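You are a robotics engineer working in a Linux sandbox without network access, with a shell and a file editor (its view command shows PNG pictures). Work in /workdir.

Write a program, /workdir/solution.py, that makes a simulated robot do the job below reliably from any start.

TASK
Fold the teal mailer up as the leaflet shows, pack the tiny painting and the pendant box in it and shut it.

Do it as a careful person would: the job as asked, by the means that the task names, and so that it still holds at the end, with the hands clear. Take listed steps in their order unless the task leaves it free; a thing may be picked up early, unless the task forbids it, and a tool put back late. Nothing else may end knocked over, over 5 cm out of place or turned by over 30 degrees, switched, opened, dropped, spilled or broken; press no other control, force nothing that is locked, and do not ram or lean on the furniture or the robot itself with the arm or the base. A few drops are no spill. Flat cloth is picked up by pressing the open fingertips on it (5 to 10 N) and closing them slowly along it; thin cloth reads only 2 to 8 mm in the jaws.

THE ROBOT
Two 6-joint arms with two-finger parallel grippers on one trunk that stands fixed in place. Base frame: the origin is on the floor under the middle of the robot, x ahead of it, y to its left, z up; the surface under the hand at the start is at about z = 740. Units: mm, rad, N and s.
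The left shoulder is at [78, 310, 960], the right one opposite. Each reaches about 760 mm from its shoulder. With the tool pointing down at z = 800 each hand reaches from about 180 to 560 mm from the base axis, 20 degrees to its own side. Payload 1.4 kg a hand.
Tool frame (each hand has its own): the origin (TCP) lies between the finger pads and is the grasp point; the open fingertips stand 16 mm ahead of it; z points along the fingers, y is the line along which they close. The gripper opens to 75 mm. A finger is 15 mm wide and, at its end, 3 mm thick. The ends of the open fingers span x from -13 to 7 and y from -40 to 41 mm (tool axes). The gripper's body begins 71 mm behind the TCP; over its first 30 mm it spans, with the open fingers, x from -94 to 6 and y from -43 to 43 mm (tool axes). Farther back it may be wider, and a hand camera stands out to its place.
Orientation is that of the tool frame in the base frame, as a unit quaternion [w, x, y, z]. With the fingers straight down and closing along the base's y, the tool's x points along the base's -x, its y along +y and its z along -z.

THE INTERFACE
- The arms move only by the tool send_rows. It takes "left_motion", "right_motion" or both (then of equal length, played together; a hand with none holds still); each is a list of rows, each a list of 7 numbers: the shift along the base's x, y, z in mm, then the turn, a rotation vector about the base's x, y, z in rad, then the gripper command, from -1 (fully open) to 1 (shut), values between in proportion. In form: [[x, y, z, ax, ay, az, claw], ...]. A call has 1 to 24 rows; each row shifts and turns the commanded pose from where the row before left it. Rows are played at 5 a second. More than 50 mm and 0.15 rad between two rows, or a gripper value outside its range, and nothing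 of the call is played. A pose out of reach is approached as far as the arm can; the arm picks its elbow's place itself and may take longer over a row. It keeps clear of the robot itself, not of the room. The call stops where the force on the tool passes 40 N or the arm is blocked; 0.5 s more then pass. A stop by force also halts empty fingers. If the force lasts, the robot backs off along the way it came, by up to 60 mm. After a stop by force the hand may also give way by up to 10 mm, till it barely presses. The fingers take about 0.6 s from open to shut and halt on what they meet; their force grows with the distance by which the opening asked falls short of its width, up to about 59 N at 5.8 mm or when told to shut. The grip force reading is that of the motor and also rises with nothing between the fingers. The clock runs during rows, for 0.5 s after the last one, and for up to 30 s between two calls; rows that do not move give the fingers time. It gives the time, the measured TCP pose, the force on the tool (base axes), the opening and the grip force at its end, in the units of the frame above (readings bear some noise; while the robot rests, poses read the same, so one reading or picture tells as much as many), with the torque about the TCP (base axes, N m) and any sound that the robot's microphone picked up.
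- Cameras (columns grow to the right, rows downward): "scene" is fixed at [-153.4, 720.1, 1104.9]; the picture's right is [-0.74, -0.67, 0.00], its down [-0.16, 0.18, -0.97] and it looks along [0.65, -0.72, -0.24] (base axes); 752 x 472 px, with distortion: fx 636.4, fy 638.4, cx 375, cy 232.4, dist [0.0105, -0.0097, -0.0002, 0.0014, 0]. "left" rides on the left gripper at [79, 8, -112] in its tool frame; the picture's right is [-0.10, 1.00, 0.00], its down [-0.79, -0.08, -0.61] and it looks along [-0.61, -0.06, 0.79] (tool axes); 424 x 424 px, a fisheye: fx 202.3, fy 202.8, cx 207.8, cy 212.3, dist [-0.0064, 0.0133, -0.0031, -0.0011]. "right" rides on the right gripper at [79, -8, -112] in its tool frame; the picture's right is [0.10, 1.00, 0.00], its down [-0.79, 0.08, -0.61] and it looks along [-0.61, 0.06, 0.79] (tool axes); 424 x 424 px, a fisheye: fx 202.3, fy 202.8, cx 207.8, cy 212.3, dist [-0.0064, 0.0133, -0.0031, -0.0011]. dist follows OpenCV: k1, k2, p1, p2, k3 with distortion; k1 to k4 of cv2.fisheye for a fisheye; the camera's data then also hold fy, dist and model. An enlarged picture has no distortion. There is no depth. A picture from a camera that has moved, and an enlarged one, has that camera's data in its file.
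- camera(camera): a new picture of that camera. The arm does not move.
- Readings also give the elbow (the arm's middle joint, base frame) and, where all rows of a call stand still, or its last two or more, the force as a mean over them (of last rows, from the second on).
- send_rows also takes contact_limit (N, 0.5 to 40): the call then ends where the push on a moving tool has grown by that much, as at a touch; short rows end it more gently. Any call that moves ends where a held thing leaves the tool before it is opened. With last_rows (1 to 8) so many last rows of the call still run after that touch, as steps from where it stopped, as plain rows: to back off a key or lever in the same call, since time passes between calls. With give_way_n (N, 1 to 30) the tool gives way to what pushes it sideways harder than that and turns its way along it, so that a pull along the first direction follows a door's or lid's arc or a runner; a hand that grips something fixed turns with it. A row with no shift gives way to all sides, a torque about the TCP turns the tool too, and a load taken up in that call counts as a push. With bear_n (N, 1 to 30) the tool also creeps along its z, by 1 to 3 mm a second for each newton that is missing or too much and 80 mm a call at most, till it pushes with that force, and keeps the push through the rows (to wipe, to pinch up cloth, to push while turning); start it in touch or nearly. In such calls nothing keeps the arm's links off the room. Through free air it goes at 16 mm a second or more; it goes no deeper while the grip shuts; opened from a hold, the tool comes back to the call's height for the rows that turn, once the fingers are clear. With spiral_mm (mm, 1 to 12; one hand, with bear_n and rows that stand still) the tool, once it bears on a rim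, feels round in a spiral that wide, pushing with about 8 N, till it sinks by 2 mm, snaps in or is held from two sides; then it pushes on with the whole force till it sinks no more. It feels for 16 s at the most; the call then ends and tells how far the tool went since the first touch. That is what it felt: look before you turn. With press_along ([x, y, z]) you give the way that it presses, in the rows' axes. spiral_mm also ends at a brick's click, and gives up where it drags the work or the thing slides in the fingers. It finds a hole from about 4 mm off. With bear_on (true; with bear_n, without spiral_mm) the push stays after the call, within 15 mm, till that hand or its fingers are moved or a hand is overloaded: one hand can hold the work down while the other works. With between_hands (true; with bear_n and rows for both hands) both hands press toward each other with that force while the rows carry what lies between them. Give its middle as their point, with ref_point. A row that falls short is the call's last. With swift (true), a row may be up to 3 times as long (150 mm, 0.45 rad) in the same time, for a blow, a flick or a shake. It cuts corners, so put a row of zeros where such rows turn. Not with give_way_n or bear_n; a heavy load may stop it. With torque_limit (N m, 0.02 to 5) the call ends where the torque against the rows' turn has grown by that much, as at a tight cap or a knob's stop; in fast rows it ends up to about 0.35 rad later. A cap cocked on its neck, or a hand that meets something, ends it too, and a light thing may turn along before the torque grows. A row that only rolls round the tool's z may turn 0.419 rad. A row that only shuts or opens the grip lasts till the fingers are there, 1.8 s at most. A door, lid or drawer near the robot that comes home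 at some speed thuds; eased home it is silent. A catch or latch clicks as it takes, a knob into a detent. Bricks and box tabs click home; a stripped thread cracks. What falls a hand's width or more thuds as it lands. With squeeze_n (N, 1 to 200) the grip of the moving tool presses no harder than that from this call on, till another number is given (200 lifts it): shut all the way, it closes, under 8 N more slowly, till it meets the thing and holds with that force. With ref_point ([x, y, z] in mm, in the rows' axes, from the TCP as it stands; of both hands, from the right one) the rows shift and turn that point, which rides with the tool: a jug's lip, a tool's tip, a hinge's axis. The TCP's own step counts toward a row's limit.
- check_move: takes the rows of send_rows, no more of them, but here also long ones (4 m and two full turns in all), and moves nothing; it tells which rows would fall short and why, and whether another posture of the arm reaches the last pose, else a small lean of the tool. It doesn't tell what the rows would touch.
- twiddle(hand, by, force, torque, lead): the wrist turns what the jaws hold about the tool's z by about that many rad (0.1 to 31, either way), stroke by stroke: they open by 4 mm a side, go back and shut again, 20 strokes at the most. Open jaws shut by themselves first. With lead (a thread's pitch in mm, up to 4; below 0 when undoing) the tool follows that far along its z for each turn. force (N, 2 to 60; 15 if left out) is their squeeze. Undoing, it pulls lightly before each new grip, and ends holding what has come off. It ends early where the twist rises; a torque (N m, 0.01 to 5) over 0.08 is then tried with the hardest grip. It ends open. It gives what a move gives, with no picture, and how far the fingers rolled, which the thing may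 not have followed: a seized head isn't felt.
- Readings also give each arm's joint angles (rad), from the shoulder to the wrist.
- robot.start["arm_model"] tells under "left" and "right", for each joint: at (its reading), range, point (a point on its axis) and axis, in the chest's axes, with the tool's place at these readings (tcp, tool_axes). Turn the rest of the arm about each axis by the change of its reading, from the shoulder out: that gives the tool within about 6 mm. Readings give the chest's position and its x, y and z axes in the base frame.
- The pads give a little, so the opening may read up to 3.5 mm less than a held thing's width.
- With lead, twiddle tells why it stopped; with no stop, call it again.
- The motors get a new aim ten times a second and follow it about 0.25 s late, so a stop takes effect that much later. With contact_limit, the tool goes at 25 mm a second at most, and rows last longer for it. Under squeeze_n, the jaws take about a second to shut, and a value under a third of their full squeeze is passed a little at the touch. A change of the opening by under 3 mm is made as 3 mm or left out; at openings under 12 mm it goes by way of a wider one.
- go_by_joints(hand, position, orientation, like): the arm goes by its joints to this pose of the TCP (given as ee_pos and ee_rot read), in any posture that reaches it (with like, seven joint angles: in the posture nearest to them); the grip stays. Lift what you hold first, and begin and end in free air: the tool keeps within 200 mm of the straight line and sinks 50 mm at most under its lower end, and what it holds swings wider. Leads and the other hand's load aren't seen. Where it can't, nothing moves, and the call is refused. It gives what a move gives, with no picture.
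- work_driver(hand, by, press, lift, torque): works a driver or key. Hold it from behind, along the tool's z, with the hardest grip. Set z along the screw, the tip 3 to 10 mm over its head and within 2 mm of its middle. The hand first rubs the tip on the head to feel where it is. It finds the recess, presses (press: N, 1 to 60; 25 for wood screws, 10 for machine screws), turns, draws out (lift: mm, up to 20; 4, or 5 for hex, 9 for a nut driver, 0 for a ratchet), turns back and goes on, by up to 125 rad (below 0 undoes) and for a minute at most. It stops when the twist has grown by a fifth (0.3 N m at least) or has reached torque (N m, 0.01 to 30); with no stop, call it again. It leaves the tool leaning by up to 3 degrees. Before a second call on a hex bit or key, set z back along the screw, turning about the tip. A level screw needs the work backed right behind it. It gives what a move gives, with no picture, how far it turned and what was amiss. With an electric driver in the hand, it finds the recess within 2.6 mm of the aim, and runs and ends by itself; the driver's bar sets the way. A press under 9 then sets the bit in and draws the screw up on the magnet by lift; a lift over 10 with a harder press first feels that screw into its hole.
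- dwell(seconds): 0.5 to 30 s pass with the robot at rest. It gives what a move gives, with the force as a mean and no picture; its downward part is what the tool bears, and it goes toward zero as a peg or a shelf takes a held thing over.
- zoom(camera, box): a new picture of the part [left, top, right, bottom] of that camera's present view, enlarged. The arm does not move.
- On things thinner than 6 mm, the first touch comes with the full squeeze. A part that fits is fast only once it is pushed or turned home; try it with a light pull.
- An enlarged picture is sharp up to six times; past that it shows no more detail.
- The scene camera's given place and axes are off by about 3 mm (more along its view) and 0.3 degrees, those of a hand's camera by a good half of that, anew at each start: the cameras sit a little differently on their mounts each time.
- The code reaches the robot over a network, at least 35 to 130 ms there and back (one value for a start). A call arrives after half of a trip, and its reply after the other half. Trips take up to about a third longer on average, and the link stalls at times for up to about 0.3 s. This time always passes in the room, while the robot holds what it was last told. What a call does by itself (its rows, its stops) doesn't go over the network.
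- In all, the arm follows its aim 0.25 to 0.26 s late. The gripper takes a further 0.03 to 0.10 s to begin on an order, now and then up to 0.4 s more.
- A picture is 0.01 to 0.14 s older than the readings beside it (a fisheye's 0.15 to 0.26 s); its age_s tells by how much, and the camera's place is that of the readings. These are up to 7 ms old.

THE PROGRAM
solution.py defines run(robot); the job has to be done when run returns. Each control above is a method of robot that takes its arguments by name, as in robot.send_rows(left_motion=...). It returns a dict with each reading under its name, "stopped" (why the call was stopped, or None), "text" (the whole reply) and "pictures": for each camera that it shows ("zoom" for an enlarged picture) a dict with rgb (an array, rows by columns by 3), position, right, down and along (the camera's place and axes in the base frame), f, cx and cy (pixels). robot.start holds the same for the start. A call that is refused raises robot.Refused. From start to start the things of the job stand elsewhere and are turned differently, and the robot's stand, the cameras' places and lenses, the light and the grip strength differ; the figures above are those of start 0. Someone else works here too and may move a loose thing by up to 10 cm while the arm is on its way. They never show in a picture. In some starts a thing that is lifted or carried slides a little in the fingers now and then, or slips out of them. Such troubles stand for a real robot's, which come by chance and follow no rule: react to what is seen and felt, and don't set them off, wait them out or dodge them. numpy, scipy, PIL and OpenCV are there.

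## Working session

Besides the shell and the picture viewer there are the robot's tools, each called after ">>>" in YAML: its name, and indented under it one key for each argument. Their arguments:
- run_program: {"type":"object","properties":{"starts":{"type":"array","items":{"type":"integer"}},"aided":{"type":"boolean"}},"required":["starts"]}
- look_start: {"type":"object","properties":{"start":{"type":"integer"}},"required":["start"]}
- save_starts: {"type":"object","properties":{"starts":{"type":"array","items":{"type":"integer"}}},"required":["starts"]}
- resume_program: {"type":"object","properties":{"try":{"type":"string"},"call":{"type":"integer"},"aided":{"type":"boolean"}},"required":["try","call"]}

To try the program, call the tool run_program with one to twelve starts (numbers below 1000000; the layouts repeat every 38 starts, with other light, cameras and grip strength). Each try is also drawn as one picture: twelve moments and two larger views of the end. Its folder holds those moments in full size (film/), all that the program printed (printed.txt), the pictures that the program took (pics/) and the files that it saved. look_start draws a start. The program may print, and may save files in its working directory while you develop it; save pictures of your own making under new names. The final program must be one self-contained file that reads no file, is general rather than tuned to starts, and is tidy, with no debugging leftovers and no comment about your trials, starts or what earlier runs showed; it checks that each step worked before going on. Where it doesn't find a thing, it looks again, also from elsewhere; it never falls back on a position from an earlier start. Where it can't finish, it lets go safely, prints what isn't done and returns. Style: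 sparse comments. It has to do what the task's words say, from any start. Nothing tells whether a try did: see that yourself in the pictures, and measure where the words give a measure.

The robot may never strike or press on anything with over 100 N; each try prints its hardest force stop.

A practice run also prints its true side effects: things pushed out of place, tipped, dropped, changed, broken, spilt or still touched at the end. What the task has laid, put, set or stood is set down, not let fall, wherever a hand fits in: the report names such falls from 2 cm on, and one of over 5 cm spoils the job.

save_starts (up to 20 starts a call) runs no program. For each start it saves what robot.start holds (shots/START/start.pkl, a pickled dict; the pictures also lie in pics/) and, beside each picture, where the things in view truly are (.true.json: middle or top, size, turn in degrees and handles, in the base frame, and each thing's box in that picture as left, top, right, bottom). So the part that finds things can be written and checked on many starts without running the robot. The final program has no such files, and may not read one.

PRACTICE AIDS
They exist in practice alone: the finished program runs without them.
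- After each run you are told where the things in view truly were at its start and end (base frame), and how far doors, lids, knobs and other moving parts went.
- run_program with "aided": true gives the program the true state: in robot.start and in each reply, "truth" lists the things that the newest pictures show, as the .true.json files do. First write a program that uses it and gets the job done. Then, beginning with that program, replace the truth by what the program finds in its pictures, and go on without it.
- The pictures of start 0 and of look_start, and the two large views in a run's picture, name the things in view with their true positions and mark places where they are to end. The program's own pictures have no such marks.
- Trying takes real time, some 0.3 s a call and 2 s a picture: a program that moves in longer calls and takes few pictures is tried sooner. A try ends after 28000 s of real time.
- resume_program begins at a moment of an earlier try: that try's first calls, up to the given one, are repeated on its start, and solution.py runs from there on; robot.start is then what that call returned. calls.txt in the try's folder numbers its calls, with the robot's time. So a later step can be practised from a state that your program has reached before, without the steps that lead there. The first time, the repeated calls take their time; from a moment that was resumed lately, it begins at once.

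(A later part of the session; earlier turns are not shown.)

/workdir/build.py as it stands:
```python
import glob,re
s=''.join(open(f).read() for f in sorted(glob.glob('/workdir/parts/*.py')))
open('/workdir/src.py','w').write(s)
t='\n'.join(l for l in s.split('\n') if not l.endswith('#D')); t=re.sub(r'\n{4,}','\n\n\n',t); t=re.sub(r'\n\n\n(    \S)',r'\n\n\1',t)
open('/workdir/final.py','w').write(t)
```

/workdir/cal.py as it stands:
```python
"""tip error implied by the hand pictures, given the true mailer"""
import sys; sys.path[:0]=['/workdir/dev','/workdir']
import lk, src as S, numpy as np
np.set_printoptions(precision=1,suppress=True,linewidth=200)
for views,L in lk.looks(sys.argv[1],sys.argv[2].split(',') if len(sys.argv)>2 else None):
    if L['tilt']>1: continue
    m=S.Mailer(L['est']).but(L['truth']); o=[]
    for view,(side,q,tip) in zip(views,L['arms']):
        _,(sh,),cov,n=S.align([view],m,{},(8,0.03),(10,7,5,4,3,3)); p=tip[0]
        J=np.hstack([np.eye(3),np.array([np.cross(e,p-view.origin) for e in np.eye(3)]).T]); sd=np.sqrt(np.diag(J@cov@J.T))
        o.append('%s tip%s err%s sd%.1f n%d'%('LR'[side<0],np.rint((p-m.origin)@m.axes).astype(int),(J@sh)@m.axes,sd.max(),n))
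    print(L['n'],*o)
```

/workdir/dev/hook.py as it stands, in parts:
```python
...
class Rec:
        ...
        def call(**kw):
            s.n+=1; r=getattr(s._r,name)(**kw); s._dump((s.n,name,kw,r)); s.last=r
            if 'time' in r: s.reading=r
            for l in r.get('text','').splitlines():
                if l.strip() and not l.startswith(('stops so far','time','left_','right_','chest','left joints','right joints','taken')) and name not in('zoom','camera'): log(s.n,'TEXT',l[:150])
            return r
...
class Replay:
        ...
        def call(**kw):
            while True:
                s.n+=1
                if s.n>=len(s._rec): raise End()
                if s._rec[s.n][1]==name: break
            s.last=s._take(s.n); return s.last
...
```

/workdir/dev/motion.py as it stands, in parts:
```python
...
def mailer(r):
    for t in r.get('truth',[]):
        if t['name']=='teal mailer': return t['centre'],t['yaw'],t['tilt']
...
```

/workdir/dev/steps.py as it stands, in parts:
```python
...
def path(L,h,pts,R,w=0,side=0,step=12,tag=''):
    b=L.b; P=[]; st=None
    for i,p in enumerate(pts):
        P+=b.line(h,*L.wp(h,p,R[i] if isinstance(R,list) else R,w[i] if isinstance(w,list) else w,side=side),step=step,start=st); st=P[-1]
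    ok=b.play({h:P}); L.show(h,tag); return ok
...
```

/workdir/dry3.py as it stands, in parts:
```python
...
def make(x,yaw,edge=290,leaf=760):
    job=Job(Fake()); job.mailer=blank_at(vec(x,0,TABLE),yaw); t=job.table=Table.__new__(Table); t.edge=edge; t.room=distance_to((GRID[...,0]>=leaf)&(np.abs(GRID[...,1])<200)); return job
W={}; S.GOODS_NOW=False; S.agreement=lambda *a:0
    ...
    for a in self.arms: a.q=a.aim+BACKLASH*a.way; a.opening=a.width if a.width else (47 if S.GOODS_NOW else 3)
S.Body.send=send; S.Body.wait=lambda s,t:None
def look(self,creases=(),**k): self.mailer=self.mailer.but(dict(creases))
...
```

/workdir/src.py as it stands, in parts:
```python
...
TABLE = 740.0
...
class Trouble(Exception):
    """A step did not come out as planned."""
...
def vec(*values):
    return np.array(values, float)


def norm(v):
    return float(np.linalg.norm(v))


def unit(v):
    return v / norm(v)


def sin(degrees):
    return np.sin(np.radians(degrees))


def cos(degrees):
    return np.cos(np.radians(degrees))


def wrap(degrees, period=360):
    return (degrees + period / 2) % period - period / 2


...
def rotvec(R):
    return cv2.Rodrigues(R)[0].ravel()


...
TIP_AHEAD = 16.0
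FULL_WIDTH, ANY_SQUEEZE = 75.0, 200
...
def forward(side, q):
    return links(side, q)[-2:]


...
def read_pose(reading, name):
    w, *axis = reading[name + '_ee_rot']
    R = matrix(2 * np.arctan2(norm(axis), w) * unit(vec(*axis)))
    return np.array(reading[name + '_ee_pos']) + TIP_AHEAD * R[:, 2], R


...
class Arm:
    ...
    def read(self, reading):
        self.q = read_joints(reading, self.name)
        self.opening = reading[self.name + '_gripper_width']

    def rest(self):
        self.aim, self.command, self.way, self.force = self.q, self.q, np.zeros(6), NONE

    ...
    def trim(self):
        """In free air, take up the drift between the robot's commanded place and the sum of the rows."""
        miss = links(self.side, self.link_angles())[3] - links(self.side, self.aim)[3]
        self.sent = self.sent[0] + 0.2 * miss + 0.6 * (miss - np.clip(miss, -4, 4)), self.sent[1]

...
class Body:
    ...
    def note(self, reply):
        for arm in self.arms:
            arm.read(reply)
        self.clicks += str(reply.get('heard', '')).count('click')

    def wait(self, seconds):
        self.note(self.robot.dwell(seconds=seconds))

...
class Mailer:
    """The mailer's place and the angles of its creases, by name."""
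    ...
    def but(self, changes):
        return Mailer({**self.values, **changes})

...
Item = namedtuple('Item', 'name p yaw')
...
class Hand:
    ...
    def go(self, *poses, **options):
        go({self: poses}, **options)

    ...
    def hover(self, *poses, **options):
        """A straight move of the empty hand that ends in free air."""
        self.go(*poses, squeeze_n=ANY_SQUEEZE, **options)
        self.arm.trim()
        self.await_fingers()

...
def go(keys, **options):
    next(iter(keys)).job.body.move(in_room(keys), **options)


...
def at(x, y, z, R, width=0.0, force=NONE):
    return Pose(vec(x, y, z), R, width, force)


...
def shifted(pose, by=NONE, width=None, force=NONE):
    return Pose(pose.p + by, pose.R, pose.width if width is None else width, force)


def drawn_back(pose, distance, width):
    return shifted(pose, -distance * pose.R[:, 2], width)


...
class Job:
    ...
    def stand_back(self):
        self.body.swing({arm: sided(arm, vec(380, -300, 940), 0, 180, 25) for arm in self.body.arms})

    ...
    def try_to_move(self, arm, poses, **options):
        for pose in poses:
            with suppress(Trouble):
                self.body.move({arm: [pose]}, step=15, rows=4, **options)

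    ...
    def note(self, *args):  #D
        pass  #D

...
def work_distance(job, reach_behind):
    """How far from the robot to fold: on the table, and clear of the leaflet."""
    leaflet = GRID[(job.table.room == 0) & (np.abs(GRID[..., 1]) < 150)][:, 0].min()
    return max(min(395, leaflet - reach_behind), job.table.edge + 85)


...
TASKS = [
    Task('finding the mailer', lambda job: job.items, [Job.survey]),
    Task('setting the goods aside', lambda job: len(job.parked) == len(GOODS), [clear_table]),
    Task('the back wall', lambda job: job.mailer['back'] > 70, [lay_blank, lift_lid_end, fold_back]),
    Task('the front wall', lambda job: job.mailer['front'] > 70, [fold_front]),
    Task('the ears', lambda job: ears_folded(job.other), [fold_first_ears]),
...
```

```bash
cd /workdir
cat > ed.py <<'E'
"""ed(file, (old,new), ...) with uniqueness check"""
import glob
def ed(part,*pairs):
    f=glob.glob('/workdir/parts/%s*'%part)[0]; s=open(f).read()
    for a,b in pairs:
        assert s.count(a)==1,(s.count(a),a); s=s.replace(a,b)
    open(f,'w').write(s)
E
python3 - <<'E'
from ed import ed
ed('10',('''        self.sent = read_pose(reading, name)
''','''        self.sent, self.adrift = read_pose(reading, name), False
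'''),
('''    def send(self, commands, **options):''','''    def arrive(self, arms):
        """Come to rest after a free move, and square the robot's commanded poses with the ones kept here."""
        self.wait(0.5)
        for arm in arms:
            if not arm.adrift:
                arm.trim()
                continue
            p, R = forward(arm.side, arm.command)
            with suppress(self.robot.Refused):
                self.note(self.robot.go_by_joints(hand=arm.name, position=(p - TIP_AHEAD * R[:, 2]).tolist(),
                                                  orientation=quaternion(R), like=np.insert(arm.q, 2, 0).tolist()))
                arm.sent, arm.adrift = (p, R), False

    def send(self, commands, **options):'''),
('''                if arm.name + ' hand out of reach' in reply['text'] and first + 24 >= len(source):
                    arm.sent = forward(arm.side, arm.q + arm.command - arm.aim)
            stopped = reply['stopped'] or 'would meet' in reply['text'] and 'the arms are in each other\\'s way'
            if stopped:
                for arm in self.arms:
                    arm.sent = forward(arm.side, arm.q)
                if 'left the tool' not in stopped:
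                    for arm in self.arms:
                        arm.rest()
                    raise Trouble(stopped.split(';')[0])
                return source[min(first + int(stopped.split()[3]) - 1, len(source) - 1)]
''','''                if arm.name + ' hand out of reach' in reply['text']:
                    arm.adrift = True
                    if first + 24 >= len(source):
                        arm.sent = forward(arm.side, arm.q + arm.command - arm.aim)
            stopped = reply['stopped']
            if stopped:
                for arm in self.arms:
                    arm.sent, arm.adrift = forward(arm.side, arm.q), True
                if 'left the tool' in stopped:
                    return source[min(first + int(stopped.split()[3]) - 1, len(source) - 1)]
            if stopped or 'would meet' in reply['text']:
                for arm in self.arms:
                    arm.rest()
                raise Trouble(stopped.split(';')[0] if stopped else 'the robot is in its own way')
'''),
('''        for arm in goals:
            arm.trim()
''','''        self.arrive(goals)
'''),
('''def turn(axis, degrees):''','''def quaternion(R):
    v = rotvec(R)
    return np.r_[np.cos(norm(v) / 2), np.sin(norm(v) / 2) * unit(v)].tolist()


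def turn(axis, degrees):'''))
ed('50',('''        self.arm.trim()
''','''        self.job.body.arrive([self.arm])
'''))
ed('75',('''    other.go(at(-30, -101, 3, low), rows=4)
''','''    other.go(at(-30, -88, 3, low), rows=5)
'''),('''for a in range(0, 25, 3)]''','''for a in range(0, 31, 3)]'''),
('''work_distance(job, 215) + 15''','''work_distance(job, 225) + 25'''))
ed('80',('''    hand.hover(shifted(path[0], vec(45, 0, 60)))
    hand.go(path[0], rows=3)
''','''    aside = 8 * np.sign(heights[0])
    hand.hover(shifted(path[0], vec(55, aside, 20)))
    hand.go(shifted(path[0], vec(8, aside, 0)), rows=5)
'''),('(81, 70), (5, -40)','(81, 70), (-5, -40)'),('(-73, -73), (-28, -15)','(-73, -73), (-20, -15)'))
ed('85',('force=-8 * Z), rows=4)','force=-11 * Z), rows=4)'))
ed('60',('''            self.try_to_move(arm, [loose, drawn_back(loose, 35, loose.width), back,
                                   shifted(back, vec(0, 100 * arm.side, 30))], squeeze_n=ANY_SQUEEZE)
''','''            self.try_to_move(arm, [loose, drawn_back(loose, 35, loose.width), back,
                                   shifted(back, vec(0, 100 * arm.side, 30))], squeeze_n=ANY_SQUEEZE)
'''))
E
sed -i 's/^S.Body.send=send;/S.Body.arrive=lambda s,a:None; S.Body.send=send;/' dry3.py
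python3 build.py && python3 dry3.py "[(395,0,290,760)]" && python3 - <<'E'
import sys; sys.path[:0]=['/workdir']
import dry3; from dry3 import *
for x in 395,405,420,435,450:
    S.work_place=lambda job: Mailer({'x':x,'yaw':-90}); job=make(395,0); job.stand_back(); job.items={'painting':Item('painting',vec(520,400,TABLE),0),'pendant box':Item('pendant box',vec(520,-400,TABLE),0)}; o=[]
    for f in [f for t in TASKS[2:] for f in t.steps]:
        W.clear(); S.GOODS_NOW=f.__name__=='pack'
        try: f(job)
        except Trouble as e: o.append('!')
        if W: o.append('%s %.2f/%.0f'%(f.__name__[-8:],W['reach'],W['plat']))
    print(x,*o[3:])
E
```

```text
395 0
  lift_lid_end       reach 0.49 plat 115 table -25 xmax 500 gap 202 rows 69
  fold_back          reach 0.33 plat 115 table -25 xmax 526 gap 29 rows 80
  fold_front         reach 0.33 plat 39 table -10 xmax 526 gap 15 rows 136
  fold_first_ears    reach 0.38 plat 28 table 3 xmax 603 gap 92 rows 150
  fold_second_ears   reach 0.49 plat 41 table 3 xmax 604 gap 92 rows 137
  stand_walls_up     reach 0.42 plat 79 table 7 xmax 524 gap 38 rows 108
  close_first_side   reach 0.57 plat 70 table 9 xmax 488 gap 20 rows 246
  close_second_side  reach 0.47 plat 60 table 11 xmax 495 gap 23 rows 286
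  pack               reach 0.75 plat 91 table 43 xmax 570 gap 123 rows 191
  crease_wings       reach 0.40 plat 112 table 104 xmax 560 gap 54 rows 75
  crease_tuck        reach 0.31 plat 64 table 31 xmax 547 gap 29 rows 85
  shut_lid           reach 0.39 plat 86 table 27 xmax 536 gap 75 rows 162
395 rst_ears 0.38/16 ond_ears 0.39/16 walls_up 0.34/55 rst_side 0.48/47 ond_side 0.39/35 pack 0.66/69 se_wings 0.47/89 ase_tuck 0.24/46 shut_lid 0.32/62
405 rst_ears 0.38/25 ond_ears 0.43/26 walls_up 0.37/64 rst_side 0.52/56 ond_side 0.42/45 pack 0.69/78 se_wings 0.45/99 ase_tuck 0.26/56 shut_lid 0.35/71
420 rst_ears 0.38/28 ond_ears 0.49/41 walls_up 0.42/79 rst_side 0.57/70 ond_side 0.47/60 pack 0.75/91 se_wings 0.40/112 ase_tuck 0.31/64 shut_lid 0.39/86
435 rst_ears 0.38/29 ond_ears 0.47/55 walls_up 0.47/91 rst_side 0.62/85 ond_side 0.52/75 pack 0.77/106 se_wings 0.35/113 ase_tuck 0.33/71 shut_lid 0.44/101
450 rst_ears 0.33/29 ond_ears 0.33/70 walls_up 0.52/104 rst_side 0.63/99 ond_side 0.58/90 pack 0.76/116 se_wings 0.30/113 ase_tuck 0.35/79 shut_lid 0.40/115
```

```bash
cd /workdir && python3 - <<'E'
from ed import ed
ed('70',('''def work_distance(job, reach_behind):''','''def work_distance(job, best, reach_behind):'''),
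('''max(min(395, leaflet - reach_behind), job.table.edge + 85)''','''max(min(best, leaflet - reach_behind), job.table.edge + 85)'''),
('''work_distance(job, 232)''','''work_distance(job, 400, 232)'''))
ed('75',('work_distance(job, 225) + 25','work_distance(job, 430, 200)'))
ed('60',('''            self.try_to_move(arm, [loose, drawn_back(loose, 35, loose.width), back,
                                   shifted(back, vec(0, 100 * arm.side, 30))], squeeze_n=ANY_SQUEEZE)
''','''            away = shifted(back, vec(0, 100 * arm.side, 30))
            if self.mailer and abs(wrap(self.mailer['yaw'] + 90)) > 45:
                away = back._replace(p=vec(350, back.p[1], TABLE + 280))
            self.try_to_move(arm, [loose, drawn_back(loose, 35, loose.width), back, away], squeeze_n=ANY_SQUEEZE)
'''))
E
python3 build.py; python3 - <<'E'
import sys; sys.path[:0]=['/workdir']
import dry3; from dry3 import *
for x,y,yaw in (470,0,-90),(490,0,-90),(490,15,-105),(490,-15,-105),(510,0,-90):
    job=make(400,0); job.stand_back(); job.items={'painting':Item('painting',vec(520,400,TABLE),0),'pendant box':Item('pendant box',vec(520,-400,TABLE),0)}; o=[]
    for f in [f for t in TASKS[2:] for f in t.steps]:
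        W.clear(); S.GOODS_NOW=f.__name__=='pack'
        if f.__name__=='shut_lid': job.mailer=job.mailer.but({'x':x,'y':y,'yaw':yaw})
        try: f(job)
        except Trouble as e: o.append('!')
        if W: o.append('%s %.2f/%.0f'%(f.__name__[-8:],W['reach'],W['plat']))
    print(x,y,yaw,*o[-2:])
E
ls -l --time-style=full-iso runs/075_start52/src_used.py runs/075_start53/log.txt
```

```text
470 0 -90 ase_tuck 0.32/68 shut_lid 0.26/96
490 0 -90 ase_tuck 0.32/68 shut_lid 0.11/97
490 15 -105 ase_tuck 0.32/68 !
490 -15 -105 ase_tuck 0.32/68 !
510 0 -90 ! shut_lid 0.44/99
-rw-r--r-- 1 agent agent 89459 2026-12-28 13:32:45.996314662 +0000 runs/075_start52/src_used.py
-rw-r--r-- 1 agent agent  9231 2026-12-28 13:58:24.138746081 +0000 runs/075_start53/log.txt
```

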